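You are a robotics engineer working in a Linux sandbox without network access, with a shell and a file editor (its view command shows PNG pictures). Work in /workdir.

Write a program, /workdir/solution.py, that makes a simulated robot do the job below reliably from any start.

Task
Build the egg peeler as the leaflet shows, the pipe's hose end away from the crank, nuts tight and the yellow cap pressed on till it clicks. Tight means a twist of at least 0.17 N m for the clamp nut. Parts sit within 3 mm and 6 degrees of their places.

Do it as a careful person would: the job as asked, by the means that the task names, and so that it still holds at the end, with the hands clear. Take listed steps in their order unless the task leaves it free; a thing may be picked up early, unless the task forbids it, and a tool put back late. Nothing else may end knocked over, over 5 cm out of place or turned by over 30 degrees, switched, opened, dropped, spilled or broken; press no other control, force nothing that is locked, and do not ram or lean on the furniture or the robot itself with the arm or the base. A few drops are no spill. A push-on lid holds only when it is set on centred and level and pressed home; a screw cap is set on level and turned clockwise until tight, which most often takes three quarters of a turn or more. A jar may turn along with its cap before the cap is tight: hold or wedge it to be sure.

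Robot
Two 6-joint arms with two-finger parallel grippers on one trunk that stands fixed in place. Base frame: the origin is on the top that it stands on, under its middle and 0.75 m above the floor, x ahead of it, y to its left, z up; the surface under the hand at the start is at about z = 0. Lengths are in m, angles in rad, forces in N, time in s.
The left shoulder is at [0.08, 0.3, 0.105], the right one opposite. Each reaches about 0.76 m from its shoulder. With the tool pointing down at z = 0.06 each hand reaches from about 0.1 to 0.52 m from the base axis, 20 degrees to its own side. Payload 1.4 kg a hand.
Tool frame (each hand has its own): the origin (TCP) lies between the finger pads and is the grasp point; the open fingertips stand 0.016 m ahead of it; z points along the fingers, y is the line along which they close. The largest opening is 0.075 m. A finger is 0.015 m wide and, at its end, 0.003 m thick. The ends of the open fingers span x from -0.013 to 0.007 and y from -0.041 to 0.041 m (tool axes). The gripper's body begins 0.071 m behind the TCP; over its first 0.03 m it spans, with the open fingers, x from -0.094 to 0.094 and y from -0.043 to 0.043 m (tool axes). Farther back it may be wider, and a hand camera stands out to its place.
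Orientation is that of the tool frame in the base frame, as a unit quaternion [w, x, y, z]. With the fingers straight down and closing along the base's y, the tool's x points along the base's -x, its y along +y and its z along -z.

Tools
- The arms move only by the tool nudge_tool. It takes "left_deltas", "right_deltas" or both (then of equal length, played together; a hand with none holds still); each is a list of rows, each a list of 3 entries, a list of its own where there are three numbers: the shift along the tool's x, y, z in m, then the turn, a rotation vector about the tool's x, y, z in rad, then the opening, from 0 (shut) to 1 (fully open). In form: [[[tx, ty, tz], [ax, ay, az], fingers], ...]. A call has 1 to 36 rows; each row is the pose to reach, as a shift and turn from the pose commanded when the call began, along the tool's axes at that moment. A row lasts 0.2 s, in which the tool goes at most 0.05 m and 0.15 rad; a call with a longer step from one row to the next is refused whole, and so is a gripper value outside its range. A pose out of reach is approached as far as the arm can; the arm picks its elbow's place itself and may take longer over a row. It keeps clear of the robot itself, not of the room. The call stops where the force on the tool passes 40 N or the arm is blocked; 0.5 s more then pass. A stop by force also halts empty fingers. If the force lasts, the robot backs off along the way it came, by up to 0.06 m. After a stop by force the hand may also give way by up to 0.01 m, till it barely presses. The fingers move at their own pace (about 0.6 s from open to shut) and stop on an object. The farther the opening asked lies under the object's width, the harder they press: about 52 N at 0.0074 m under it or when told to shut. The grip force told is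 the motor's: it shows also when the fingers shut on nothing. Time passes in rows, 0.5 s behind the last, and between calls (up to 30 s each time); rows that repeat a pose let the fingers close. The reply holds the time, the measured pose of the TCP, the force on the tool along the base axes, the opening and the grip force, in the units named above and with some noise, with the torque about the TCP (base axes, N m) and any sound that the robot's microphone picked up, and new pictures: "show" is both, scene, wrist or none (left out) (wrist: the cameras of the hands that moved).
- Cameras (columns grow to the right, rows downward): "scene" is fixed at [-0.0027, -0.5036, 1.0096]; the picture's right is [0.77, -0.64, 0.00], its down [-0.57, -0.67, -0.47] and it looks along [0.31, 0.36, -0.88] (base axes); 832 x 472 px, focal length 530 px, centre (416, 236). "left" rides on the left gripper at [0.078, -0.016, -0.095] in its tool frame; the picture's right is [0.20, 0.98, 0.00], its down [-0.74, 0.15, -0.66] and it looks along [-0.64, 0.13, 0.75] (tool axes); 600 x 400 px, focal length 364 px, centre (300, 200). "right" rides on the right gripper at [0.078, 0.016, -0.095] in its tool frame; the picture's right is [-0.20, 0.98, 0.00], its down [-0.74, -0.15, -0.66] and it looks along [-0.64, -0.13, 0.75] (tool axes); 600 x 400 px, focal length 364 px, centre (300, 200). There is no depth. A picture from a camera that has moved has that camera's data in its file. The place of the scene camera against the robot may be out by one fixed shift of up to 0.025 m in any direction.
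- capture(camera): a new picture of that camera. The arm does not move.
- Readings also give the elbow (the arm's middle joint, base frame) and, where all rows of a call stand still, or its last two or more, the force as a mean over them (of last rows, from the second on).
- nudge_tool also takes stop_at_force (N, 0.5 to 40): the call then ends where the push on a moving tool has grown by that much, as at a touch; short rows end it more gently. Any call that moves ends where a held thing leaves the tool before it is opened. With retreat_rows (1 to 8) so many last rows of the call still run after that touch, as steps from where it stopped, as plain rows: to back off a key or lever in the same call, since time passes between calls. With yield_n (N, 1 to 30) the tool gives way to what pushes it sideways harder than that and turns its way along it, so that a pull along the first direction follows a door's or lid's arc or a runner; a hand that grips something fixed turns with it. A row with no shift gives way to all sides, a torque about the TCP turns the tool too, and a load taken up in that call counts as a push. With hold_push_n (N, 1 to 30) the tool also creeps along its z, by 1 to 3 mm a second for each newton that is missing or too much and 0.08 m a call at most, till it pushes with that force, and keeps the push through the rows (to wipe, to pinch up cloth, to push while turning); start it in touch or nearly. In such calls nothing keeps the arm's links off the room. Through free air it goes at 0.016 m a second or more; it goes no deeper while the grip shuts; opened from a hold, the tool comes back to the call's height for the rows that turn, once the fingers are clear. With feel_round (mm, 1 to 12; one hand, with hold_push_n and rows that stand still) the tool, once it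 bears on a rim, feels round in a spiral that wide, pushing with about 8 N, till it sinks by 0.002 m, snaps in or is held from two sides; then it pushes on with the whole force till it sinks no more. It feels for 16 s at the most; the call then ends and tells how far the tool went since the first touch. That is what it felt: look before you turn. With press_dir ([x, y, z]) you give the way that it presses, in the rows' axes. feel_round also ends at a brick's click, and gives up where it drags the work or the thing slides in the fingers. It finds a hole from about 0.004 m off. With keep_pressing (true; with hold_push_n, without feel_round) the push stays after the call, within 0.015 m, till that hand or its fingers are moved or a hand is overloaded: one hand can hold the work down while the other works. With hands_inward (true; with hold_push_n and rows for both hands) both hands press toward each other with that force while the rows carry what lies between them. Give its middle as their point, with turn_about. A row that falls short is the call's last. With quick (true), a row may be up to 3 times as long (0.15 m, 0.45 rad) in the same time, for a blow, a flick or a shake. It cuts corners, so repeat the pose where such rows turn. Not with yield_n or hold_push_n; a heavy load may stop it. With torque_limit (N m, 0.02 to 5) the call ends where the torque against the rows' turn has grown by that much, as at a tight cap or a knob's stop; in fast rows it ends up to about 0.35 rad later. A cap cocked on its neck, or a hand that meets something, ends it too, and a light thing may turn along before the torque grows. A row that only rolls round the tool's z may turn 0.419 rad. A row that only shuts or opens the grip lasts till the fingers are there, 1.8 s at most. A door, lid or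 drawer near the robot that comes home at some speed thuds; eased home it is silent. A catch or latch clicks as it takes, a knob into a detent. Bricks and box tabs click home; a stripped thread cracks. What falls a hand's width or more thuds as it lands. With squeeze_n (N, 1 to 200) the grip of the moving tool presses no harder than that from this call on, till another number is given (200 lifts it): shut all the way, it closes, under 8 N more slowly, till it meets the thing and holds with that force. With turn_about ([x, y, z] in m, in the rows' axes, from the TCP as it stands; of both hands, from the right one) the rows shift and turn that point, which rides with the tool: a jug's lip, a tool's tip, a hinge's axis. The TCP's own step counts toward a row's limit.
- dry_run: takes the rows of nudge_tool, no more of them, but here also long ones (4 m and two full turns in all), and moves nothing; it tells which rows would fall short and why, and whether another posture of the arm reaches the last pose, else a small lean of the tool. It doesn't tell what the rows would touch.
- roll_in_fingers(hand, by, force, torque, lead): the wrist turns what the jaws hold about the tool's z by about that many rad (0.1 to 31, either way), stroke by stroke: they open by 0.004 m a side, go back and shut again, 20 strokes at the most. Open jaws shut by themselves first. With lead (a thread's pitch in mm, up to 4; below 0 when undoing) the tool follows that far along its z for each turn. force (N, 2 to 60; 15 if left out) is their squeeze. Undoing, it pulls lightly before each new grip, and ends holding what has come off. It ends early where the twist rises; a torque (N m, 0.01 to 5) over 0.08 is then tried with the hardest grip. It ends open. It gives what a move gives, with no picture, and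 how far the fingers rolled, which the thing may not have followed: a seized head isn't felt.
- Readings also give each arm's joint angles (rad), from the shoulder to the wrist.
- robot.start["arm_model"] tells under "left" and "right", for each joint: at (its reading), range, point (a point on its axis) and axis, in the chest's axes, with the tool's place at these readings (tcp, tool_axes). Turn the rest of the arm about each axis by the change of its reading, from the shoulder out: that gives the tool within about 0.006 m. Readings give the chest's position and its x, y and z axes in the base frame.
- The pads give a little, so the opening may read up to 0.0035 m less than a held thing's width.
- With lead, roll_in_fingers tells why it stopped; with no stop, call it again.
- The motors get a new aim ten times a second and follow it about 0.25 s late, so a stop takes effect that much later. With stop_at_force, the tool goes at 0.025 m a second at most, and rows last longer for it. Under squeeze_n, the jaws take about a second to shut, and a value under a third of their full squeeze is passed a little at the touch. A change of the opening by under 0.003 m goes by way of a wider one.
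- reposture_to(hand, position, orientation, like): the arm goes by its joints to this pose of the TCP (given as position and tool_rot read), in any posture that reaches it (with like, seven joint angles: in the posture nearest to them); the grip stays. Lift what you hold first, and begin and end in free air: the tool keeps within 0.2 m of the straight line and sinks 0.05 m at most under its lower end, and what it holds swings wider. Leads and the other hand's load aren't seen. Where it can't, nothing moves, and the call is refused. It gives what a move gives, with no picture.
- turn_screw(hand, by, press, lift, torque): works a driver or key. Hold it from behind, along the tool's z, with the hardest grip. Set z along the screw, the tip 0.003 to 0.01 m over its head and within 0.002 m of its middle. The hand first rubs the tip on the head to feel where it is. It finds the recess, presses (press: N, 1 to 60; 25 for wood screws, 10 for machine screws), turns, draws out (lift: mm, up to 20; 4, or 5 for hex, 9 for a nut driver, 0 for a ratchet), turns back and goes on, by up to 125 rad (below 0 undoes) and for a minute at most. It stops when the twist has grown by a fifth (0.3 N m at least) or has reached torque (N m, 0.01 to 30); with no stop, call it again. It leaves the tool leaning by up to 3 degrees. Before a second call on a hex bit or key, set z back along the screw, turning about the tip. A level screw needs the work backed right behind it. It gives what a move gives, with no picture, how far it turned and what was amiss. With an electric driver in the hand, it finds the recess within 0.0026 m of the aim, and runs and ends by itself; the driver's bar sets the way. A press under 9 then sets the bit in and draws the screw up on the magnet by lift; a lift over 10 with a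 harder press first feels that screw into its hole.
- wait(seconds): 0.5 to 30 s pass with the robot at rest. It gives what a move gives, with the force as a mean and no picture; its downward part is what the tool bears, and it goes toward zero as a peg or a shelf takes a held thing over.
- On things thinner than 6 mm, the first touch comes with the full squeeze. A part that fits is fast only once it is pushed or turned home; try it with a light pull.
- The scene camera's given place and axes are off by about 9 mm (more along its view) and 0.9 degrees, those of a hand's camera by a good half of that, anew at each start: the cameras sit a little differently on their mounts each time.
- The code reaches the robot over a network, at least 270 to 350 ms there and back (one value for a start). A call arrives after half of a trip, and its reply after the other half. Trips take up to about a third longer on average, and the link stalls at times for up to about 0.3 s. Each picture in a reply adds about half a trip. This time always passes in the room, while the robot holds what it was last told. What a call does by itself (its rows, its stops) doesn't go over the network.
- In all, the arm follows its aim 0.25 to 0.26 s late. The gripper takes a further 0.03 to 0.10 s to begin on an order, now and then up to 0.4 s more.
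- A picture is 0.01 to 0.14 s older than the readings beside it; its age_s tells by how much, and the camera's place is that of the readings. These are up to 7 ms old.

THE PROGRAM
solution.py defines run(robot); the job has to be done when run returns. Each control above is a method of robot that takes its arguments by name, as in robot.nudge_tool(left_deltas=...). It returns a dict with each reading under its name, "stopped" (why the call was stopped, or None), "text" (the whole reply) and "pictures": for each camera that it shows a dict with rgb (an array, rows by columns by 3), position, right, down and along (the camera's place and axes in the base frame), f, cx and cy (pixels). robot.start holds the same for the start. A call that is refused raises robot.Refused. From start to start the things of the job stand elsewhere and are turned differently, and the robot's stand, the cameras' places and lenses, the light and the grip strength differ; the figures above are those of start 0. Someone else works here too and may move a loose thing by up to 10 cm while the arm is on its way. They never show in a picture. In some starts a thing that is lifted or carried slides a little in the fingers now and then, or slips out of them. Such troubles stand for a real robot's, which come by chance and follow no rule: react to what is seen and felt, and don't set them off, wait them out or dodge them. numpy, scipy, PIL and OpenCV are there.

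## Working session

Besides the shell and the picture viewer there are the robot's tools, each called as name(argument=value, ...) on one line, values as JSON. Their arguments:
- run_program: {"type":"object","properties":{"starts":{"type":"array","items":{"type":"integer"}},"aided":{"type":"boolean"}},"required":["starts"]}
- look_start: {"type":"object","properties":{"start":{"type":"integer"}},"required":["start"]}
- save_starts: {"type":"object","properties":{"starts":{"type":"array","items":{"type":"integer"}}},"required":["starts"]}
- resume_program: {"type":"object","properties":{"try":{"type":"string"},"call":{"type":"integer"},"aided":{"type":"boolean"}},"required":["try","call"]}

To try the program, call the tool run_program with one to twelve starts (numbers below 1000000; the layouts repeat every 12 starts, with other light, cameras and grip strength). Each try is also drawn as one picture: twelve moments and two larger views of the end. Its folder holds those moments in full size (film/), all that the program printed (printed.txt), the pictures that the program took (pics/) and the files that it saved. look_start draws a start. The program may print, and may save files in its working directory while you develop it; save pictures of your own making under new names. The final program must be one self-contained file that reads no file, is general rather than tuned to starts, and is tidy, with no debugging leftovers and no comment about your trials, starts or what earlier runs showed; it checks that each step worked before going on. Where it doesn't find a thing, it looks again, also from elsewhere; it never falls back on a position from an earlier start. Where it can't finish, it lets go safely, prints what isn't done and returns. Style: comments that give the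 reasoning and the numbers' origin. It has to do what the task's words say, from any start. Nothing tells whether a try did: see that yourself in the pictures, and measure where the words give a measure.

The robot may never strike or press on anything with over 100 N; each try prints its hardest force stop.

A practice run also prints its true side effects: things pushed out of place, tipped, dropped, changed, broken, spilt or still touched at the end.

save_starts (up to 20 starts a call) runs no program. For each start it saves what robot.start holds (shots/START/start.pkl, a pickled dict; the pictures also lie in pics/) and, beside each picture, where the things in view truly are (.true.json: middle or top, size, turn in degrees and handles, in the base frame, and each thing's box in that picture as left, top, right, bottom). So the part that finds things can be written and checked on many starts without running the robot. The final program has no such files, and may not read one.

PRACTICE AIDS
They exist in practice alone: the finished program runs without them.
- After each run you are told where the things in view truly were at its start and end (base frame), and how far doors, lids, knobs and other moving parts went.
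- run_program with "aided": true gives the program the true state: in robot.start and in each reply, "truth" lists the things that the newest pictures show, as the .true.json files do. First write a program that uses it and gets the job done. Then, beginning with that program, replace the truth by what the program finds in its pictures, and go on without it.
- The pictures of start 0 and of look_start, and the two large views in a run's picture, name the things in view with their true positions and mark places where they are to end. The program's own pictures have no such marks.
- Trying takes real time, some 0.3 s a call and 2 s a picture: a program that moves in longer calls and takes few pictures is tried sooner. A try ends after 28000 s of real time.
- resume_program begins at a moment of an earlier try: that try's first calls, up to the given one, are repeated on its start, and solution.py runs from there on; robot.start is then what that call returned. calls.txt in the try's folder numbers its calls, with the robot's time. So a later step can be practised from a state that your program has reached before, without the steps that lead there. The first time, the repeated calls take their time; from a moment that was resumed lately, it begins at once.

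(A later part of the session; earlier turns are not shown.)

```bash
cd /workdir; ls -la; wc -l src/*.py
```

```text
total 29928
drwxr-xr-x 10 agent agent     4096 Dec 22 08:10 .
drwxr-xr-x 22 root  root      4096 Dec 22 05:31 ..
drwxr-xr-x  2 agent agent     4096 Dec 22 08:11 __pycache__
-rw-r--r--  1 agent agent    55849 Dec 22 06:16 cal3.pkl
-rw-r--r--  1 agent agent      812 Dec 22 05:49 crops.py
-rw-r--r--  1 agent agent     2672 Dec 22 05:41 dev.py
-rw-r--r--  1 agent agent     1805 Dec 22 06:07 dev2.py
-rw-r--r--  1 agent agent     3310 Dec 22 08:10 devtools.py
-rw-r--r--  1 agent agent     1760 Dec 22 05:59 dims.py
-rw-r--r--  1 agent agent     1881 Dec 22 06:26 dims2.py
-rw-r--r--  1 agent agent      307 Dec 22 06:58 edit.py
-rw-r--r--  1 agent agent 15175265 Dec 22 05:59 fr.pkl
-rw-r--r--  1 agent agent 15175358 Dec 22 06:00 fr2.pkl
-rw-r--r--  1 agent agent     2485 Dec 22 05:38 kin.py
-rw-r--r--  1 agent agent      895 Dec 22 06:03 lay.py
-rw-r--r--  1 agent agent     1878 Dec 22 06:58 lib.py
-rw-r--r--  1 agent agent      817 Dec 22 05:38 mont.py
-rw-r--r--  1 agent agent     1335 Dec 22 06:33 o1.txt
-rw-r--r--  1 agent agent     1363 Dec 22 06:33 o2.txt
drwxr-xr-x  2 agent agent     4096 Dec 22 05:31 pics
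drwxr-xr-x 39 agent agent     4096 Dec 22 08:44 runs
drwxr-xr-x 14 agent agent     4096 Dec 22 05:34 shots
-rw-r--r--  1 agent agent     2992 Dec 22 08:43 solution.py
drwxr-xr-x  2 agent agent     4096 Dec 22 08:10 src
drwxr-xr-x  2 agent agent     4096 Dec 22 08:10 src_old1
drwxr-xr-x  3 agent agent     4096 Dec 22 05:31 start0
-rw-r--r--  1 agent agent     1241 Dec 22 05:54 t1.py
-rw-r--r--  1 agent agent     1923 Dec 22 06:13 t10.py
-rw-r--r--  1 agent agent      581 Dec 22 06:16 t11.py
-rw-r--r--  1 agent agent     1698 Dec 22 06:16 t12.py
-rw-r--r--  1 agent agent     1173 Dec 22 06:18 t13.py
-rw-r--r--  1 agent agent     1889 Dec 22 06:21 t14.py
-rw-r--r--  1 agent agent     1635 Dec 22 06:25 t15.py
-rw-r--r--  1 agent agent     1181 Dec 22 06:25 t16.py
-rw-r--r--  1 agent agent      300 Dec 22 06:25 t17.py
-rw-r--r--  1 agent agent     1875 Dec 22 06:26 t18.py
-rw-r--r--  1 agent agent     1591 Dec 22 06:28 t19.py
-rw-r--r--  1 agent agent     1667 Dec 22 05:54 t2.py
-rw-r--r--  1 agent agent      346 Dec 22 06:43 t20.py
-rw-r--r--  1 agent agent     1834 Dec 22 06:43 t21.py
-rw-r--r--  1 agent agent      568 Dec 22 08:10 t22.py
-rw-r--r--  1 agent agent      953 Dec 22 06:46 t23.py
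-rw-r--r--  1 agent agent      856 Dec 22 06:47 t24.py
-rw-r--r--  1 agent agent     1167 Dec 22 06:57 t25.py
-rw-r--r--  1 agent agent      442 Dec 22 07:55 t26.py
-rw-r--r--  1 agent agent      416 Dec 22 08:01 t27.py
-rw-r--r--  1 agent agent     1083 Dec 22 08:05 t28.py
-rw-r--r--  1 agent agent      872 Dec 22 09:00 t29.py
-rw-r--r--  1 agent agent     2631 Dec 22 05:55 t3.py
-rw-r--r--  1 agent agent      730 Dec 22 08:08 t30.py
-rw-r--r--  1 agent agent     1470 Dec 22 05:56 t4.py
-rw-r--r--  1 agent agent     1559 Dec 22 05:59 t5.py
-rw-r--r--  1 agent agent     1275 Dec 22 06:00 t6.py
-rw-r--r--  1 agent agent     4610 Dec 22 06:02 t7.py
-rw-r--r--  1 agent agent     1672 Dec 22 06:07 t8.py
-rw-r--r--  1 agent agent     1321 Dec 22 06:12 t9.py
drwxr-xr-x  2 agent agent     4096 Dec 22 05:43 v
-rw-r--r--  1 agent agent     6304 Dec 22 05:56 vis0.py
  247 src/a_geom.py
  159 src/b_models.py
  349 src/c_vision.py
   66 src/d_kin.py
  136 src/e_arm.py
  208 src/f_scene.py
  147 src/g_reach.py
  155 src/h_motion.py
  185 src/i_survey.py
  213 src/j_hands.py
   93 src/k_job.py
 1958 total
```

```bash
cd /workdir; cat src/a_geom.py src/b_models.py
```

```text
import itertools
from collections import namedtuple

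import cv2
import numpy as np
from numpy.lib.stride_tricks import sliding_window_view
from scipy.optimize import linear_sum_assignment
from scipy.spatial import ConvexHull
from scipy.spatial.transform import Rotation

MM = 0.001
DEG = np.pi / 180
EX, EY, EZ = np.eye(3)
HANDS = ("left", "right")


# ---------------------------------------------------------------- poses

def unit(v):
    return v / np.linalg.norm(v, axis=-1, keepdims=True)


def rot(vector):
    return cv2.Rodrigues(np.asarray(vector, float))[0]


def rotvec(R):
    return Rotation.from_matrix(R).as_rotvec()


def pose(R=None, p=(0, 0, 0)):
    T = np.eye(4)
    if R is not None:
        T[:3, :3] = R
    T[:3, 3] = p
    return T


def shift(x=0.0, y=0.0, z=0.0):
    return pose(None, (x, y, z))


def turn(axis, angle):
    return pose(rot(np.asarray(axis, float) * angle))


def turns(axis, angles):
    """Poses turned about coordinate axis number `axis`, one for each angle."""
    angles = np.asarray(angles, float)
    T = np.zeros(angles.shape + (4, 4)) + np.eye(4)
    i, j = (axis + 1) % 3, (axis + 2) % 3
    T[..., i, i] = T[..., j, j] = np.cos(angles)
    T[..., j, i], T[..., i, j] = np.sin(angles), -np.sin(angles)
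    return T


def inv(T):
    return pose(T[:3, :3].T, -T[:3, :3].T @ T[:3, 3])


def apply(T, X):
    return np.asarray(X) @ T[:3, :3].T + T[:3, 3]


def nudged(T, step):
    """T shifted by step[:3] and turned about its own origin by step[3:], in outer axes."""
    return pose(rot(step[3:]) @ T[:3, :3], T[:3, 3] + step[:3])


def gap_between(A, B):
    """The step for which nudged(B, step) is A."""
    return np.r_[A[:3, 3] - B[:3, 3], rotvec(A[:3, :3] @ B[:3, :3].T)]


def heading(v):
    return np.arctan2(v[1], v[0])


def wrap(angle):
    return (angle + np.pi) % (2 * np.pi) - np.pi


def swing(a, b):
    """The smallest rotation that takes direction a to direction b."""
    a, b = unit(np.asarray(a, float)), unit(np.asarray(b, float))
    axis = np.cross(a, b)
    size = np.linalg.norm(axis)
    if size < 1e-9:
        return np.eye(3) if a @ b > 0 else rot(np.pi * across(a)[0])
    return rot(axis / size * np.arctan2(size, a @ b))


def thinned(rows, most):
    return rows[np.linspace(0, len(rows) - 1, min(len(rows), most)).astype(int)]


def across(axis):
    """Two unit vectors square to the axis and to each other."""
    u = unit(np.cross(axis, EX if abs(axis[0]) < 0.8 else EY))
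    return u, np.cross(axis, u)


# ---------------------------------------------------------------- solid models

class Solid:
    """A convex body: its bounding planes, its corners and points along its edges.
    `painted` tells whether it has the main colour of the thing that it belongs to."""

    def __init__(self, corners, painted):
        self.painted = painted
        self.corners = np.asarray(corners, float)
        planes = ConvexHull(self.corners).equations
        self.planes = planes[np.unique(np.round(planes, 5), axis=0, return_index=True)[1]]
        self.barrel = None
        self.edges = []

    def with_straight_edges(self):
        touches = np.abs(self.corners @ self.planes[:, :3].T + self.planes[:, 3]) < 1e-6
        for i, j in itertools.combinations(range(len(self.corners)), 2):
            if (touches[i] & touches[j]).sum() >= 2:
                self.edges.append(line_points(self.corners[i], self.corners[j]))
        return self


EDGE_STEP = 1.5 * MM


def line_points(a, b):
    n = max(1, int(np.linalg.norm(b - a) / EDGE_STEP))
    s = (np.arange(n)[:, None] + 0.5) / n
    return np.c_[a + s * (b - a), np.tile(unit(b - a), (n, 1))]


def circle_points(centre, axis, radius, n=None):
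    u, v = across(axis)
    n = n or max(16, int(2 * np.pi * radius / EDGE_STEP))
    a = 2 * np.pi * np.arange(n)[:, None] / n
    return np.c_[centre + radius * (np.cos(a) * u + np.sin(a) * v), np.cos(a) * v - np.sin(a) * u]


def hull(corners_mm, painted=True):
    return Solid(np.array(corners_mm, float) * MM, painted).with_straight_edges()


def box(xs, ys, zs, painted=True):
    return hull(list(itertools.product(xs, ys, zs)), painted)


def slab(xs, outline_yz):
    return hull([(x, y, z) for x in xs for y, z in outline_yz])


def rod(axis, through, radius, span, painted=True):
    """A cylinder along a coordinate axis; all lengths in mm."""
    ends = [(np.array(through, float) + axis * s) * MM for s in span]
    solid = Solid(np.vstack([circle_points(e, axis, radius * MM, 16)[:, :3] for e in ends]), painted)
    solid.edges = [circle_points(e, axis, radius * MM) for e in ends]
    solid.barrel = np.r_[ends[0], ends[1], radius * MM]
    return solid


def post(x, y, radius, zs, painted=True):
    return rod(EZ, (x, y, 0), radius, zs, painted)


def bore(x, y, z, radius):
    """The rim of an upright hole: seen as an edge, but it hides nothing."""
    return circle_points(np.array([x, y, z]) * MM, EZ, radius * MM)


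class Shape:
    """A union of solids, with the edges that a camera can see of it."""

    def __init__(self, solids, rims=()):
        self.solids = solids
        self.planes = np.vstack([s.planes for s in solids])
        self.first = np.cumsum([0] + [len(s.planes) for s in solids[:-1]])
        self.corners = np.vstack([s.corners for s in solids])
        self.radius = np.linalg.norm(self.corners - self.corners.mean(0), axis=1).max()
        self.barrels = [s.barrel for s in solids if s.barrel is not None]
        edges = np.vstack([e for s in solids for e in s.edges])
        self.edges = np.vstack([edges[self._creased(edges)], *rims])
        self.body = self._body_points()

    def _body_points(self):
        """Two dozen points spread through the parts that have the main colour."""
        chance = np.random.default_rng(0)
        painted = [s for s in self.solids if s.painted]
        sizes = np.array([ConvexHull(s.corners).area for s in painted])
        picks = [painted[k].corners for k in chance.choice(len(painted), 24, p=sizes / sizes.sum())]
        return np.array([0.25 * c.mean(0) + 0.75 * chance.dirichlet(np.full(len(c), 1 / len(c))) @ c
                         for c in picks])

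    def _creased(self, edges):
        """Where solids join flush there is no edge: the body fills half a turn around it."""
        X, t = edges[:, :3], edges[:, 3:]
        u = unit(np.cross(t, [0.31, 0.57, 0.76]))
        v = np.cross(t, u)
        filled = np.mean([self.depth(X + 0.6 * MM * (np.cos(a) * u + np.sin(a) * v)) > 0
                          for a in np.arange(24) * np.pi / 12], axis=0)
        return (filled < 0.44) | ((filled > 0.6) & (filled < 0.9))

    def depth(self, X):
        """How far points lie inside the shape; below zero, about how far outside."""
        out = X @ self.planes[:, :3].T + self.planes[:, 3]
        return -np.maximum.reduceat(out, self.first, axis=1).min(axis=1)

    def outline(self, eye):
        """Edge points and their directions, with the sides of the cylinders as seen from eye."""
        lines = [self.edges]
        for barrel in self.barrels:
            a, b, radius = barrel[:3], barrel[3:6], barrel[6]
            axis = unit(b - a)
            to_eye = (eye - a) - axis * ((eye - a) @ axis)
            far = np.linalg.norm(to_eye)
            if far > 1.05 * radius:
                near = to_eye / far
                side = np.cross(axis, near) * np.sqrt(1 - (radius / far) ** 2)
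                for sign in (-1, 1):
                    rim = radius * (near * radius / far + sign * side)
                    lines.append(line_points(a + rim, b + rim))
        return np.vstack(lines)

    def hides(self, X, eye, grow=-0.25 * MM):
        """Whether the shape, grown by so much, lies between the points and the eye."""
        normals = self.planes[:, :3].astype(np.float32)
        start = X.astype(np.float32) @ normals.T + (self.planes[:, 3] - grow).astype(np.float32)
        rate = (eye - X).astype(np.float32) @ normals.T
        rate[np.abs(rate) < 1e-9] = 1e-9
        t = -start / rate
        enter = np.maximum.reduceat(np.where(rate < 0, t, 0), self.first, axis=1)
        leave = np.minimum.reduceat(np.where(rate > 0, t, 1), self.first, axis=1)
        return (np.maximum(enter, 0) < np.minimum(leave, 1)).any(axis=1)


class Group:
    """Shapes at fixed poses, which can be fitted to a picture as one."""

    def __init__(self, members):
        self.members = [(shape, T, inv(T)) for shape, T in members]

    def outline(self, eye):
        parts = [(shape.outline(apply(back, eye)), T) for shape, T, back in self.members]
        return np.vstack([np.c_[apply(T, e[:, :3]), e[:, 3:] @ T[:3, :3].T] for e, T in parts])

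    def hides(self, X, eye):
        return np.any([shape.hides(apply(back, X), apply(back, eye)) for shape, _, back in self.members], axis=0)


# ---------------------------------------------------------------- the kit
# Sizes are in mm, measured on the parts. The frame's origin is on the table under the middle
# of its plate, with x toward the crank; most other origins are at the part's middle.

PIERS, STUD_Y, ROLLER_Y, GUARD_Y, SPINDLE_XY = (-125, 45), 47, 13, 35, (113, -13)
PLATE_TOP, PIER_TOP, STUD_TOP, SLOT_FLOOR, BOSS_TOP, SPINDLE_TOP = 16, 49.6, 99.6, 60.5, 48, 105.4
BOTH = (-1, 1)


def frame_shape():
    solids = [box((-149.5, 149.5), (-64.5, 64.5), (4, PLATE_TOP)),
              post(*SPINDLE_XY, 10.75, (PLATE_TOP, BOSS_TOP)),
              post(*SPINDLE_XY, 4.9, (BOSS_TOP, SPINDLE_TOP), False)]
    for x, inward in zip(PIERS, (1, -1)):
        solids.append(box((x - 10.5, x + 10.5), (-58.5, 58.5), (PLATE_TOP, PIER_TOP)))
        back, wall, mouth = x + inward * np.array([13.2, 15.45, 27.3])
        for side in BOTH:
            y = side * GUARD_Y
            solids += [post(x, side * STUD_Y, 2.7, (PIER_TOP, STUD_TOP), False),
                       box((back, mouth), (y - 6.6, y + 6.6), (PLATE_TOP, SLOT_FLOOR)),
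                       box((back, wall), (y - 6.6, y + 6.6), (SLOT_FLOOR, 82))]
            solids += [box((wall, mouth), (y + 2.8 * s, y + 6.6 * s), (SLOT_FLOOR, 82)) for s in BOTH]
    return Shape(solids)


def pan_shape():
    def wall(xs, ys):
        return hull([(x - lean * np.sign(x), y - lean * np.sign(y), z)
                     for x in xs for y in ys for z, lean in ((-11, 0.5), (13.6, 0))])
    return Shape([box((-72, 72), (-26.6, 26.6), (-14, -11))]
                 + [wall((-72.5, 72.5), (24.7 * s, 27.1 * s)) for s in BOTH]
                 + [wall((70.1 * s, 72.5 * s), (-27.1, 27.1)) for s in BOTH])


def block_shape():
    bar = (-8.95, 8.95)
    middle = [(-8.3, -4.5), (8.3, -4.5), (8.3, 9.2), (5.7, 13), (-5.7, 13), (-8.3, 9.2)]
    outer = [(47, -4.5), (47, 13), (20.3, 13), (17.7, 9.2), (17.7, -4.5)]
    return Shape([box(bar, (-47, 47), (-13, -4.5)), slab(bar, middle)]
                 + [post(0, STUD_Y * s, 11, (-13, 13)) for s in BOTH]
                 + [slab(bar, [(y * s, z) for y, z in outer]) for s in BOTH],
                 [bore(0, STUD_Y * s, z, 3.5) for s in BOTH for z in (-13, 13)])


def clamp_shape():
    """Its origin is 20 mm over its underside."""
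    prong = [(11.3, 30), (11.3, 44), (8.5, 44), (6.7, 41), (6.7, 30)]
    return Shape([box((-8.9, 8.9), (-47, 47), (-20, -11.7)),
                  box((-3.85, 3.85), (-11.3, 11.3), (-11.7, 30))]
                 + [post(0, STUD_Y * s, 11, (-20, -11.7)) for s in BOTH]
                 + [slab((-3.85, 3.85), [(y * s, z) for y, z in prong]) for s in BOTH],
                 [bore(0, STUD_Y * s, z, 3.35) for s in BOTH for z in (-20, -11.7)])


def shaft(radius, span, painted=True):
    return rod(EX, (0, 0, 0), radius, span, painted)


def roller_shape(driven):
    """Its origin is in the middle of the rubber; the gears are toward +x."""
    solids = [shaft(12, (-73, 73)), shaft(13, (98.2, 106), False),
              shaft(4, (-99.5, 117.6 if driven else 98.2), False)]
    return Shape(solids + [shaft(8.5, (117.6, 127.5), False)] * driven)


def pipe_shape():
    """Its origin is midway between the collars; the hose end is toward -x."""
    return Shape([shaft(6, (-112.1, 93.6)), shaft(6.65, (-123.7, -112.1), False)]
                 + [shaft(9.2, (78 * s - 1.2, 78 * s + 1.2)) for s in BOTH])


def ring_shape(radius, height, hole):
    return Shape([post(0, 0, radius, (-height / 2, height / 2))],
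                 [bore(0, 0, s * height / 2, hole) for s in BOTH])


def wheel_shape():
    """Its origin is on its axis, 10 mm over its underside; the handle is toward +x."""
    return Shape([post(0, 0, 40, (-10, -2)), post(0, 0, 11.9, (-2, 12)),
                  post(31, 0, 6.75, (-2, 30), False)], [bore(0, 0, z, 5.15) for z in (-10, 12)])


def cap_shape():
    return Shape([post(0, 0, 9.9, (-8, 5))])


TRAY_RIM = Shape([box((152, 160), (-125, 125), (8, 29))])


def tray_shape(fittings):
    return Shape([box((-160, 160), (-125, 125), (0, 8)), *TRAY_RIM.solids, *fittings])


def cradles():
    places = [(x, y, 11) for x in (-11, 44) for y in (-73, 97)] + [(101, y, 13) for y in (-73, 50)]
    return [box((x - w, x + w), (y - 4, y + 4), (8, 30), False) for x, y, w in places]


def pegs():
    return ([post(-133, y, 2.5, (8, 17), False) for y in (-90, -30, 30, 90)]
            + [post(-12, 80, 4, (8, 19), False), post(69, -74, 4, (8, 19), False)]
            + [box((x - 8.5, x + 8.5), (y - 4.5, y + 4.5), (8, 20), False) for x in (55, 110) for y in (4, 96)])


def leaflet_shape():
    """An A3 sheet on a stand, leaning back by 29 degrees; the origin is under its lower edge."""
    return Shape([hull([(x + back, y, z) for x, z in ((0, 2), (147, 267)) for back in (0, 2) for y in (-210, 210)])])


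class Kind:
    """A kind of thing. `ups` are the directions of its own that can point up when it lies loose;
    `spin` is the axis about which it is round, `flips` those of half turns that leave it alike.
    `facing` marks furnishings, which are set up with their front toward the robot."""

    def __init__(self, name, shape, colour, count=1, ups=(EZ,), spin=None, flips=(), facing=False):
        self.name, self.shape, self.colour, self.count = name, shape, colour, count
        self.spin, self.facing = spin, facing
        self.twins = [np.eye(4)] + [turn(axis, np.pi) for axis in flips]
        self.radius = np.linalg.norm(shape.corners, axis=1).max()
        self.rests = [pose(swing(up, EZ), (0, 0, -(shape.corners @ unit(up)).min())) for up in ups]

    def nearest(self, T, other):
        """Of the poses that look just like T, the one that is turned least against `other`."""
        options = [T @ twin for twin in self.twins]
        if self.spin is not None:
            options = [pose(swing(other[:3, :3] @ self.spin, A[:3, :3] @ self.spin) @ other[:3, :3], A[:3, 3])
                       for A in options]
        return max(options, key=lambda A: np.trace(A[:3, :3].T @ other[:3, :3]))

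    def apart(self, T, other):
        """About how far the points of this kind of thing lie apart in two poses."""
        step = gap_between(self.nearest(T, other), other)
        return np.linalg.norm(step[:3]) + self.radius * np.linalg.norm(step[3:])


FRAME = Kind("frame", frame_shape(), "green")
PAN = Kind("shell pan", pan_shape(), "yellow", 1, (EZ, -EZ, EY), flips=[EZ])
BLOCK = Kind("bearing block", block_shape(), "pale", 2, (EZ, -EZ, EX), flips=[EZ])
DRIVE = Kind("drive roller", roller_shape(True), "orange", spin=EX)
IDLER = Kind("idle roller", roller_shape(False), "blue", spin=EX)
CLAMP = Kind("bearing clamp", clamp_shape(), "pale", 2, (EZ, EX - 0.13 * EZ), flips=[EZ])
NUT = Kind("clamp nut", ring_shape(11.4, 14, 3.1), "dark", 4, (EZ, EX), EZ, [EX])
GUARD = Kind("side guard", Shape([box((-68.6, 68.6), (-1.9, 1.9), (-20.8, 20.8))]), "red", 2,
             (EZ, EY), flips=[EX, EY, EZ])
SPACER = Kind("spacer", ring_shape(11, 26, 5.4), "pale", 1, (EZ, EX), EZ, [EX])
WHEEL = Kind("crank wheel", wheel_shape(), "teal", 1, (EZ, -EZ - 0.41 * EX))
CAP = Kind("spindle cap", cap_shape(), "yellow", 1, (EZ, EX), EZ)
PIPE = Kind("spray pipe", pipe_shape(), "copper", spin=EX)
PARTS = (PAN, BLOCK, DRIVE, IDLER, CLAMP, NUT, GUARD, SPACER, WHEEL, CAP, PIPE)
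TRAY = Kind("tray", tray_shape([]), "wood", 2, facing=True)
FITTED_TRAYS = {"left": tray_shape(cradles()), "right": tray_shape(pegs())}
LEAFLET = Kind("leaflet", leaflet_shape(), "pale", facing=True)
WALL = Shape([box((188, 230), (-700, 700), (0, 500))])  # behind the leaflet, in its axes

# Where the long parts lie on the trays while they are in their cradles and holders (mm).
CRADLED = {DRIVE: [(-11, 12, 26)], IDLER: [(44, 12.5, 26)], PIPE: [(101, -12.7, 28)],
           GUARD: [(55, 50, 31), (110, 50, 31)]}
```

```bash
cd /workdir; cat src/c_vision.py src/d_kin.py
```

```text
# ---------------------------------------------------------------- the gripper as the camera sees it

# Corners of one finger's outline in the tool frame (mm), with y counted from its pad.
FINGER_OUTLINE = np.array([(-52.7, 2.27, -37.45), (-7.04, -0.39, 13.75), (4.67, 0.19, 16.38),
                           (5.92, 2.58, 16.25), (6.21, 7.4, -11.79), (6.36, 22.69, -48.73)])
FINGER_TIP = [(-7, 0, 14), (5, 0, 16.3), (-7, 2.6, 14), (6, 2.6, 16.3),
              (-30, 0, -12), (6.2, 0, -12), (-30, 4, -12), (6.2, 7.4, -12)]
FINGER_ROOT = FINGER_TIP[4:] + [(-82, 0, -70), (6.4, 0, -70), (-82, 8, -70), (6.4, 32, -70)]
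FINGER = {side: Shape([hull(np.array(corners) * [1, side, 1]) for corners in (FINGER_TIP, FINGER_ROOT)])
          for side in BOTH}


def fingers_at(tool, gap):
    return [(FINGER[side], tool @ shift(y=side * gap / 2)) for side in BOTH]


class FingerOutline:
    """The edges of the open fingers that stand out against any background."""

    def __init__(self, gap):
        corners = [(FINGER_OUTLINE * [1, side, 1]) * MM + [0, side * gap / 2, 0] for side in BOTH]
        self.edges = np.vstack([line_points(a, b) for row in corners for a, b in zip(row, row[1:])])

    def outline(self, eye):
        return self.edges

    def hides(self, X, eye):
        return np.zeros(len(X), bool)


# ---------------------------------------------------------------- pictures

# Colours as (hue, spread of hue, least saturation). Hue and saturation are the angle and the
# length of (log red/green, log blue/green), which do not depend on the brightness.
HUES = {"green": (-140, 28, 0.18), "yellow": (-80, 15, 0.42), "orange": (-46, 14, 0.68),
        "copper": (-44, 18, 0.55), "blue": (128, 28, 0.25), "red": (-6, 22, 0.35),
        "teal": (174, 22, 0.16), "wood": (-52, 16, 0.3)}


def ramp(x, low, high):
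    return np.clip((x - low) / (high - low), 0, 1)


def gradients(image):
    """Gradients of brightness and of two colour differences, relative to the local brightness."""
    image = cv2.GaussianBlur(image, (0, 0), 0.7)
    grey = image.mean(axis=2)
    layers = np.dstack([grey, image[..., 0] - image[..., 1], image[..., 2] - image[..., 1]])
    level = 32 * (cv2.GaussianBlur(grey, (0, 0), 6) + 30)[..., None]  # 32: the Scharr kernel's gain
    return cv2.Scharr(layers, -1, 1, 0) / level, cv2.Scharr(layers, -1, 0, 1) / level


def edge_maps(gx, gy, spread):
    """For eight directions, how clearly (0 to 1) an edge facing that way lies near each pixel."""
    xx, xy, yy = (gx ** 2).sum(2), (gx * gy).sum(2), (gy ** 2).sum(2)
    maps = []
    for angle in np.arange(8) * np.pi / 8:
        c, s = np.float32([np.cos(angle), np.sin(angle)])
        along = np.maximum(xx * c * c + 2 * xy * c * s + yy * s * s, 0)
        power = along * (along / (xx + yy + 1e-9)) ** 6
        near = cv2.dilate(power / (power + 0.035 ** 2), np.ones((spread, spread), np.uint8))
        maps.append(cv2.GaussianBlur(near, (0, 0), spread / 3))
    return np.array(maps)


def direction_bin(normal):
    return np.round(np.arctan2(normal[..., 1], normal[..., 0]) * 8 / np.pi).astype(int) % 8


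class View:
    """A picture of a hand camera, with the joint angles and the opening that it was taken at."""

    def __init__(self, picture, arm, joints, gap):
        self.arm, self.joints, self.gap = arm, joints, gap
        self.focal = picture["f"]
        self.centre = np.array([picture["cx"], picture["cy"]]) - 0.5
        image = picture["rgb"].astype(np.float32)
        self.height, self.width = image.shape[:2]
        # The table fills much of every picture and is grey: it gives the white balance.
        sample = image[::4, ::4].reshape(-1, 3) + 1
        grey = sample.mean(axis=1)
        plain = (np.ptp(sample, axis=1) < 0.25 * grey) & (grey > 50)
        if plain.sum() > 200:
            image /= np.median(sample[plain] / grey[plain, None], axis=0)
        self.image = image
        self.gx, self.gy = gradients(image)
        self.refresh()

    def refresh(self):
        """Take the camera's place from the arm's present calibration."""
        self.tool = self.arm.true_tool(self.joints)
        self.pose = self.tool @ self.arm.mount
        self.eye = self.pose[:3, 3]
        self.fingers = fingers_at(self.tool, self.gap)

    def local(self, X):
        return (X - self.eye) @ self.pose[:3, :3]

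    def pixels(self, X):
        X = self.local(X)
        return self.centre + self.focal * X[..., :2] / np.maximum(X[..., 2:], 1e-3)

    def frames(self, X):
        """Whether points fall into the picture; its lowest tenth shows the gripper's body."""
        u, v = np.moveaxis(self.pixels(X), -1, 0)
        return (u > 3) & (u < self.width - 4) & (v > 3) & (v < 0.9 * self.height)

    def shows(self, X, hiders=()):
        clear = self.frames(X)
        for shape, T in [*self.fingers, *hiders]:
            if clear.any():
                back = inv(T)
                clear[clear] = ~shape.hides(apply(back, X[clear]), apply(back, self.eye), 0.7 * MM)
        return clear

    def edges_of(self, shape, T, hiders=(), most=1200):
        """The shape's edge points that are in sight, and their share of those facing the camera."""
        eye = apply(inv(T), self.eye)
        edges = shape.outline(eye)
        framed = self.frames(apply(T, edges[:, :3]))
        edges = thinned(edges[framed], most)
        edges = edges[~shape.hides(edges[:, :3], eye)]
        clear = self.shows(apply(T, edges[:, :3]), hiders)
        return edges[clear], framed.mean() * clear.sum() / max(len(edges), 1)

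    def normals(self, X, tangents):
        """In the picture: unit normals of edges, and how little each edge is foreshortened."""
        X, tangents = self.local(X), tangents @ self.pose[:3, :3]
        along = tangents[:, :2] - X[:, :2] / X[:, 2:] * tangents[:, 2:]
        length = np.linalg.norm(along, axis=1) + 1e-9
        return np.c_[-along[:, 1], along[:, 0]] / length[:, None], np.minimum(length, 1)

    def crossings(self, uv, normal, reach):
        """Edges met along each normal: their offsets in pixels and their clearness, 0 to 1."""
        steps = np.arange(-reach, reach + 0.01, 0.5)
        us, vs = (np.float32(uv[:, [k]] + normal[:, [k]] * steps) for k in (0, 1))
        gx, gy = (cv2.remap(g, us, vs, cv2.INTER_LINEAR) for g in (self.gx, self.gy))
        along = ((gx * normal[:, 0, None, None] + gy * normal[:, 1, None, None]) ** 2).sum(2)
        g = np.sqrt(along) * (along / ((gx ** 2 + gy ** 2).sum(2) + 1e-9)) ** 2
        before, g, after = g[:, :-2], g[:, 1:-1], g[:, 2:]
        peak = (g > before) & (g >= after)
        vertex = (before - after) / np.minimum(before - 2 * g + after, -1e-9)
        return steps[1:-1] + 0.25 * np.where(peak, vertex, 0), peak * g ** 2 / (g ** 2 + 0.03 ** 2)

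    def colour_at(self, X, colour):
        uv = np.round(self.pixels(X)).astype(int)
        return likeness(self.image[uv[:, 1], uv[:, 0]], colour)


def likeness(rgb, colour):
    """How well, from 0 to 1, pixels agree with a named colour."""
    a, b = (np.log((rgb[..., k] + 8) / (rgb[..., 1] + 8)) for k in (0, 2))
    saturation, grey = np.hypot(a, b), rgb.mean(axis=-1)
    if colour == "pale":
        return ramp(saturation, 0.36, 0.24) * ramp(grey, 45, 95)
    if colour == "dark":
        return ramp(saturation, 0.3, 0.18) * ramp(grey, 150, 100)
    hue, spread, least = HUES[colour]
    off = np.abs(wrap(np.arctan2(b, a) - hue * DEG)) / DEG
    return ramp(off, 1.4 * spread, spread) * ramp(saturation, 0.8 * least, least)


# ---------------------------------------------------------------- fitting a model to a picture

Match = namedtuple("Match", "pose score share certainty")


def leeway(level_mm, up_mm, tilt_deg, yaw_deg):
    """A prior on a pose, as the inverse of its variances."""
    return np.diag(1 / np.r_[np.array([level_mm, level_mm, up_mm]) * MM,
                             np.array([tilt_deg, tilt_deg, yaw_deg]) * DEG] ** 2)


def fit(view, shape, T, prior, blurs=(4, 2.5, 1.5, 0.8), hiders=(), expected=None):
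    """Move a model until its edges lie on the picture's. Each edge point is drawn to the edges
    within about `blur` pixels; narrowing that step by step sheds the wrong ones."""
    expected = T if expected is None else expected
    for blur in blurs:
        edges, share = view.edges_of(shape, T, hiders)
        if len(edges) < 10:
            return Match(T, 0.0, 0.0, np.zeros((6, 6)))
        X = apply(T, edges[:, :3])
        start = view.pixels(X)
        normal, length = view.normals(X, edges[:, 3:] @ T[:3, :3].T)
        offsets, clearness = view.crossings(start, normal, np.ceil(2.5 * blur + 1))
        for _ in range(4):
            X = apply(T, edges[:, :3])
            moved = ((view.pixels(X) - start) * normal).sum(1)
            pull = clearness * np.exp(-0.5 * ((offsets - moved[:, None]) / blur) ** 2)
            total = pull.sum(1) + 1e-9
            error = (pull * offsets).sum(1) / total - moved
            weight = total / (total + 0.15) * length * pull.max(1) / (2 * blur) ** 2
            local = view.local(X)
            slope = np.c_[normal, -(normal * local[:, :2]).sum(1) / local[:, 2]]
            slope = slope * view.focal / local[:, 2:] @ view.pose[:3, :3].T
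            J = np.c_[slope, np.cross(X - T[:3, 3], slope)]
            certainty = (J * weight[:, None]).T @ J
            T = nudged(T, np.linalg.solve(certainty + prior,
                                          J.T @ (weight * error) + prior @ gap_between(expected, T)))
    return Match(T, (pull.max(1) * length).sum() / length.sum(), share, certainty)


def slid(view, shape, T, reach, hiders=()):
    """T, shifted across the line of sight by up to `reach` to where most of its edges find one."""
    edges, _ = view.edges_of(shape, T, hiders, 400)
    if len(edges) < 10:
        return T
    X = apply(T, edges[:, :3])
    uv, depth = view.pixels(X), view.local(X)[:, 2].mean()
    normal, length = view.normals(X, edges[:, 3:] @ T[:3, :3].T)
    n = int(np.ceil(reach * view.focal / depth))
    low = np.maximum(uv.min(0).astype(int) - n - 4, 0)
    window = np.s_[low[1]:int(uv[:, 1].max()) + n + 5, low[0]:int(uv[:, 0].max()) + n + 5]
    maps = np.pad(edge_maps(view.gx[window], view.gy[window], 3), ((0, 0), (n, n), (n, n)),
                  constant_values=0.2)
    total = np.zeros((2 * n + 1, 2 * n + 1))
    for (u, v), k, weight in zip(np.round(uv - low).astype(int), direction_bin(normal), length):
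        total += weight * maps[k, v:v + 2 * n + 1, u:u + 2 * n + 1]
    row, column = np.unravel_index(total.argmax(), total.shape)
    return shift(*view.pose[:3, :2] @ np.array([column - n, row - n]) * depth / view.focal) @ T


def measure_mount(view):
    """Where the camera sits on the gripper, from the outline of the open fingers."""
    outline = FingerOutline(view.gap)
    X = apply(view.tool, outline.edges[:, :3])
    inside = view.frames(X)
    X = X[inside]
    normal, _ = view.normals(X, outline.edges[inside, 3:] @ view.tool[:3, :3].T)
    maps = edge_maps(view.gx, view.gy, 3)
    shifts = np.array(list(itertools.product(np.arange(-18, 18.1, 1.5), repeat=3))) * MM
    uv = np.round(view.pixels(X[::2] + shifts[:, None])).astype(int)
    uv = np.clip(uv, 0, [view.width - 1, view.height - 1])
    best = shifts[maps[direction_bin(normal[::2]), uv[..., 1], uv[..., 0]].mean(1).argmax()]
    view.fingers = []
    match = fit(view, outline, shift(*best) @ view.tool, leeway(5, 5, 0.3, 0.3), (3, 2, 1, 0.8))
    return inv(match.pose) @ view.pose, match.score


# ---------------------------------------------------------------- searching a picture

AREA_LOW, AREA_HIGH = np.array([-0.08, -0.8]), np.array([0.8, 0.8])  # all that the arms can reach
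SEARCH_HEIGHT = 0.012
TILE = 32


class Overhead:
    """A picture redrawn as from straight above. There a thing keeps its size and, within one
    tile, its look wherever it lies, so a template can be slid over it cheaply."""

    def __init__(self, view, hiders=()):
        self.view = view
        self.low = np.maximum(view.eye[:2] - 0.52, AREA_LOW)
        high = np.minimum(view.eye[:2] + 0.52, AREA_HIGH)
        xs, ys = (self.low[k] + MM * np.arange((high[k] - self.low[k]) // (4 * MM) * 4) for k in (0, 1))
        X = np.stack([*np.meshgrid(xs, ys), np.full((len(ys), len(xs)), SEARCH_HEIGHT)], -1)
        uv = np.float32(view.pixels(X))
        image = cv2.remap(view.image, uv[..., 0], uv[..., 1], cv2.INTER_LINEAR,
                          borderMode=cv2.BORDER_REPLICATE)
        coarse = X[::4, ::4]
        clear = view.shows(coarse.reshape(-1, 3), hiders).reshape(coarse.shape[:2])
        self.clear = cv2.erode(np.uint8(clear), np.ones((3, 3), np.uint8)).repeat(2, 0).repeat(2, 1) > 0
        self.image = image[::2, ::2].copy()
        self.edges = edge_maps(*gradients(image), 3)[:, ::2, ::2].copy()
        self.found = {}

    def layers(self, colour, step):
        """Eight edge maps and one of the colour, in cells of `step` times 2 mm. What is out of
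        sight counts a little, as it speaks neither for nor against."""
        maps = np.concatenate([self.edges, likeness(self.image, colour)[None]])
        if step > 1:
            maps = np.array([cv2.dilate(m, np.ones((2 * step - 1,) * 2, np.uint8)) for m in maps])
        maps = np.where(self.clear, maps, 0.28)[:, ::step, ::step]
        return np.uint8(255 * maps)

    def search(self, kind, rest):
        """Rough poses of things of this kind that lie in its rest of that number, as (score, pose)."""
        if (kind, rest) not in self.found:
            found = self._search(kind, kind.rests[rest])
            self.found[kind, rest] = sorted(found, key=lambda entry: -entry[0])[:3 + 3 * kind.count]
        return self.found[kind, rest]

    def _search(self, kind, rest):
        step = 2 if kind.radius > 0.14 else 1
        cell = 2 * MM * step
        layers = self.layers(kind.colour, step)
        margin = int(1.6 * kind.radius / cell) + 2 * TILE
        windows = sliding_window_view(np.pad(layers, ((0, 0), (margin, margin), (margin, margin)),
                                             constant_values=70), (TILE, TILE), axis=(1, 2))
        # Only tiles are tried around which there is some of the thing's colour next to edges.
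        hint = np.float32((layers[8] > 128) & (layers[:8].max(0) > 150))
        hint = cv2.boxFilter(hint, -1, (TILE + int(0.7 * kind.radius / cell),) * 2, normalize=False)
        found = []
        for row, column in itertools.product(*(range(0, n - TILE // 2, TILE) for n in hint.shape)):
            middle = np.r_[self.low + cell * (np.array([column, row]) + TILE // 2), 0]
            if hint[row + TILE // 2, column + TILE // 2] < 0.8 * kind.radius / cell:
                continue
            poses = shift(*middle) @ headings_of(kind, rest, cell)
            scores = np.array([self._slide(kind, T, windows, cell, margin) for T in poses])
            for _ in range(min(kind.count, 3)):
                k, v, u = np.unravel_index(scores.argmax(), scores.shape)
                place = shift(cell * (u - TILE // 2), cell * (v - TILE // 2))
                found.append((scores[k, v, u], place @ poses[k]))
                scores[:, max(v - 7, 0):v + 8, max(u - 7, 0):u + 8] = 0
        return found

    def _slide(self, kind, T, windows, cell, margin):
        eye = self.view.eye
        edges = facing_edges(kind, apply(inv(T), eye))
        X = apply(T, np.vstack([edges[:, :3], edges[:, :3] + MM * edges[:, 3:], kind.shape.body]))
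        xy = eye[:2] + (X[:, :2] - eye[:2]) * (SEARCH_HEIGHT - eye[2]) / (X[:, 2:] - eye[2])
        n = len(edges)
        along = xy[n:2 * n] - xy[:n]
        cells = np.round((xy - self.low) / cell).astype(int) + margin - TILE // 2
        cells = np.clip(cells, 0, np.array(windows.shape[2:0:-1]) - 1)
        outline = windows[direction_bin(along[:, ::-1] * [-1, 1]), cells[:n, 1], cells[:n, 0]]
        colour = windows[8, cells[2 * n:, 1], cells[2 * n:, 0]]
        return (outline.sum(0, np.uint16) / (255 * n)
                * (0.4 + 0.6 * colour.sum(0, np.uint16) / (255 * len(colour))))


def headings_of(kind, rest, cell):
    """A way of lying, turned in steps that move the thing's ends by under two cells."""
    if kind.spin is not None and abs(rest[2, :3] @ kind.spin) > 0.99:
        return rest[None]
    if kind.facing:
        return turns(2, np.arange(-30, 31, 3) * DEG) @ rest
    span = np.pi if any(rest[2, :3] @ twin[:3, :3] @ rest[2, :3] > 0.99 for twin in kind.twins[1:]) \
        else 2 * np.pi
    n = int(np.ceil(span * kind.radius / (2.6 * cell)))
    return turns(2, np.arange(n) * span / n) @ rest


FACING_EDGES = {}


def facing_edges(kind, eye):
    """Up to 80 edge points seen from about that direction; kept, as many directions recur."""
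    direction = np.round(unit(eye) * 5)
    key = (kind.name, *direction)
    if key not in FACING_EDGES:
        eye = 0.4 * unit(direction)
        edges = kind.shape.outline(eye)
        edges = thinned(edges, 500)
        edges = edges[~kind.shape.hides(edges[:, :3], eye) & (np.abs(edges[:, 3:] @ unit(eye)) < 0.85)]
        FACING_EDGES[key] = thinned(edges, 80)
    return FACING_EDGES[key]


# ---------------------------------------------------------------- kinematics

# Link lengths and joint ranges as robot.start["arm_model"] gives them. The six joints are
# counted here as azimuth, shoulder, elbow, wrist pitch, wrist yaw and roll, with signs chosen
# so that both arms share one formula.
SIDE = {"left": 1, "right": -1}
BASE = {hand: np.array([0.06, 0.3 * side, 0.0]) for hand, side in SIDE.items()}
SHOULDER_OUT, SHOULDER_UP = 0.02, 0.1049
UPPER_ARM = 0.264
FOREARM, FOREARM_BEND = np.hypot(0.06, 0.245), -np.arctan2(0.06, 0.245)
WRIST_LINK = 0.074
WRIST_IN_TOOL = np.array([-0.044, 0.0, -0.1663])
JOINT_LOW = np.array([-2.58, -1.535, 0.035, -1.535, -1.535, -2.059])
JOINT_HIGH = np.array([2.58, 2.059, 3.054, 1.535, 1.535, 2.059])


def skeleton(hand, q):
    """Shoulder, elbow, wrist pitch joint and wrist centre for joint angles q (..., 6)."""
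    slopes = np.cumsum(q[..., 1:4], axis=-1) + [0, FOREARM_BEND, 0]
    lengths = np.array([UPPER_ARM, FOREARM, WRIST_LINK])
    none = np.zeros_like(slopes[..., :1])
    out = SHOULDER_OUT + np.cumsum(np.concatenate([none, lengths * np.sin(slopes)], -1), -1)
    up = SHOULDER_UP + np.cumsum(np.concatenate([none, lengths * np.cos(slopes)], -1), -1)
    return BASE[hand] + np.stack([out * np.cos(q[..., :1]), out * np.sin(q[..., :1]), up], -1)


def tool_pose(hand, q):
    T = (turns(2, q[..., 0]) @ turns(1, q[..., 1:4].sum(-1))
         @ turns(0, q[..., 4]) @ turns(2, q[..., 5]))
    T[..., :3, 3] = skeleton(hand, q)[..., 3, :] - T[..., :3, :3] @ WRIST_IN_TOOL
    return T


def bend_arm(azimuth, out, up, pitch, yaw, roll):
    """Joint angles that put the wrist centre so far out and up; NaN where it is too far."""
    out = out - SHOULDER_OUT - WRIST_LINK * np.sin(pitch)
    up = up - SHOULDER_UP - WRIST_LINK * np.cos(pitch)
    cosine = (out ** 2 + up ** 2 - UPPER_ARM ** 2 - FOREARM ** 2) / (2 * UPPER_ARM * FOREARM)
    bend = np.arccos(np.where(np.abs(cosine) < 1, cosine, np.nan))
    shoulder = np.arctan2(out, up) - np.arctan2(FOREARM * np.sin(bend),
                                                UPPER_ARM + FOREARM * np.cos(bend))
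    elbow = bend - FOREARM_BEND
    return np.stack([azimuth, shoulder, elbow, pitch - shoulder - elbow, yaw, roll], -1)


def joint_angles(hand, T):
    wrist = T[..., :3, 3] + T[..., :3, :3] @ WRIST_IN_TOOL - BASE[hand]
    azimuth = np.arctan2(wrist[..., 1], wrist[..., 0])
    R = turns(2, -azimuth) @ T
    return bend_arm(azimuth, np.hypot(wrist[..., 0], wrist[..., 1]), wrist[..., 2],
                    np.arctan2(R[..., 0, 2], R[..., 2, 2]) % (2 * np.pi),
                    -np.arcsin(np.clip(R[..., 1, 2], -1, 1)), np.arctan2(R[..., 1, 0], R[..., 1, 1]))


def joint_room(q):
    """How far the joint nearest to its limit is from it; below zero, out of reach."""
    return np.nan_to_num(np.minimum(q - JOINT_LOW, JOINT_HIGH - q).min(-1), nan=-1.0)


def camera_mount(hand):
    """The hand camera in the tool frame, as the robot's data sheet gives it."""
    s = -SIDE[hand]
    axes = [[-0.2030 * s, -0.7383, -0.6431], [0.9792, -0.1530 * s, -0.1335 * s], [0, -0.6569, 0.7540]]
    return pose(Rotation.from_matrix(axes).as_matrix(), (0.078, 0.016 * s, -0.095))
```

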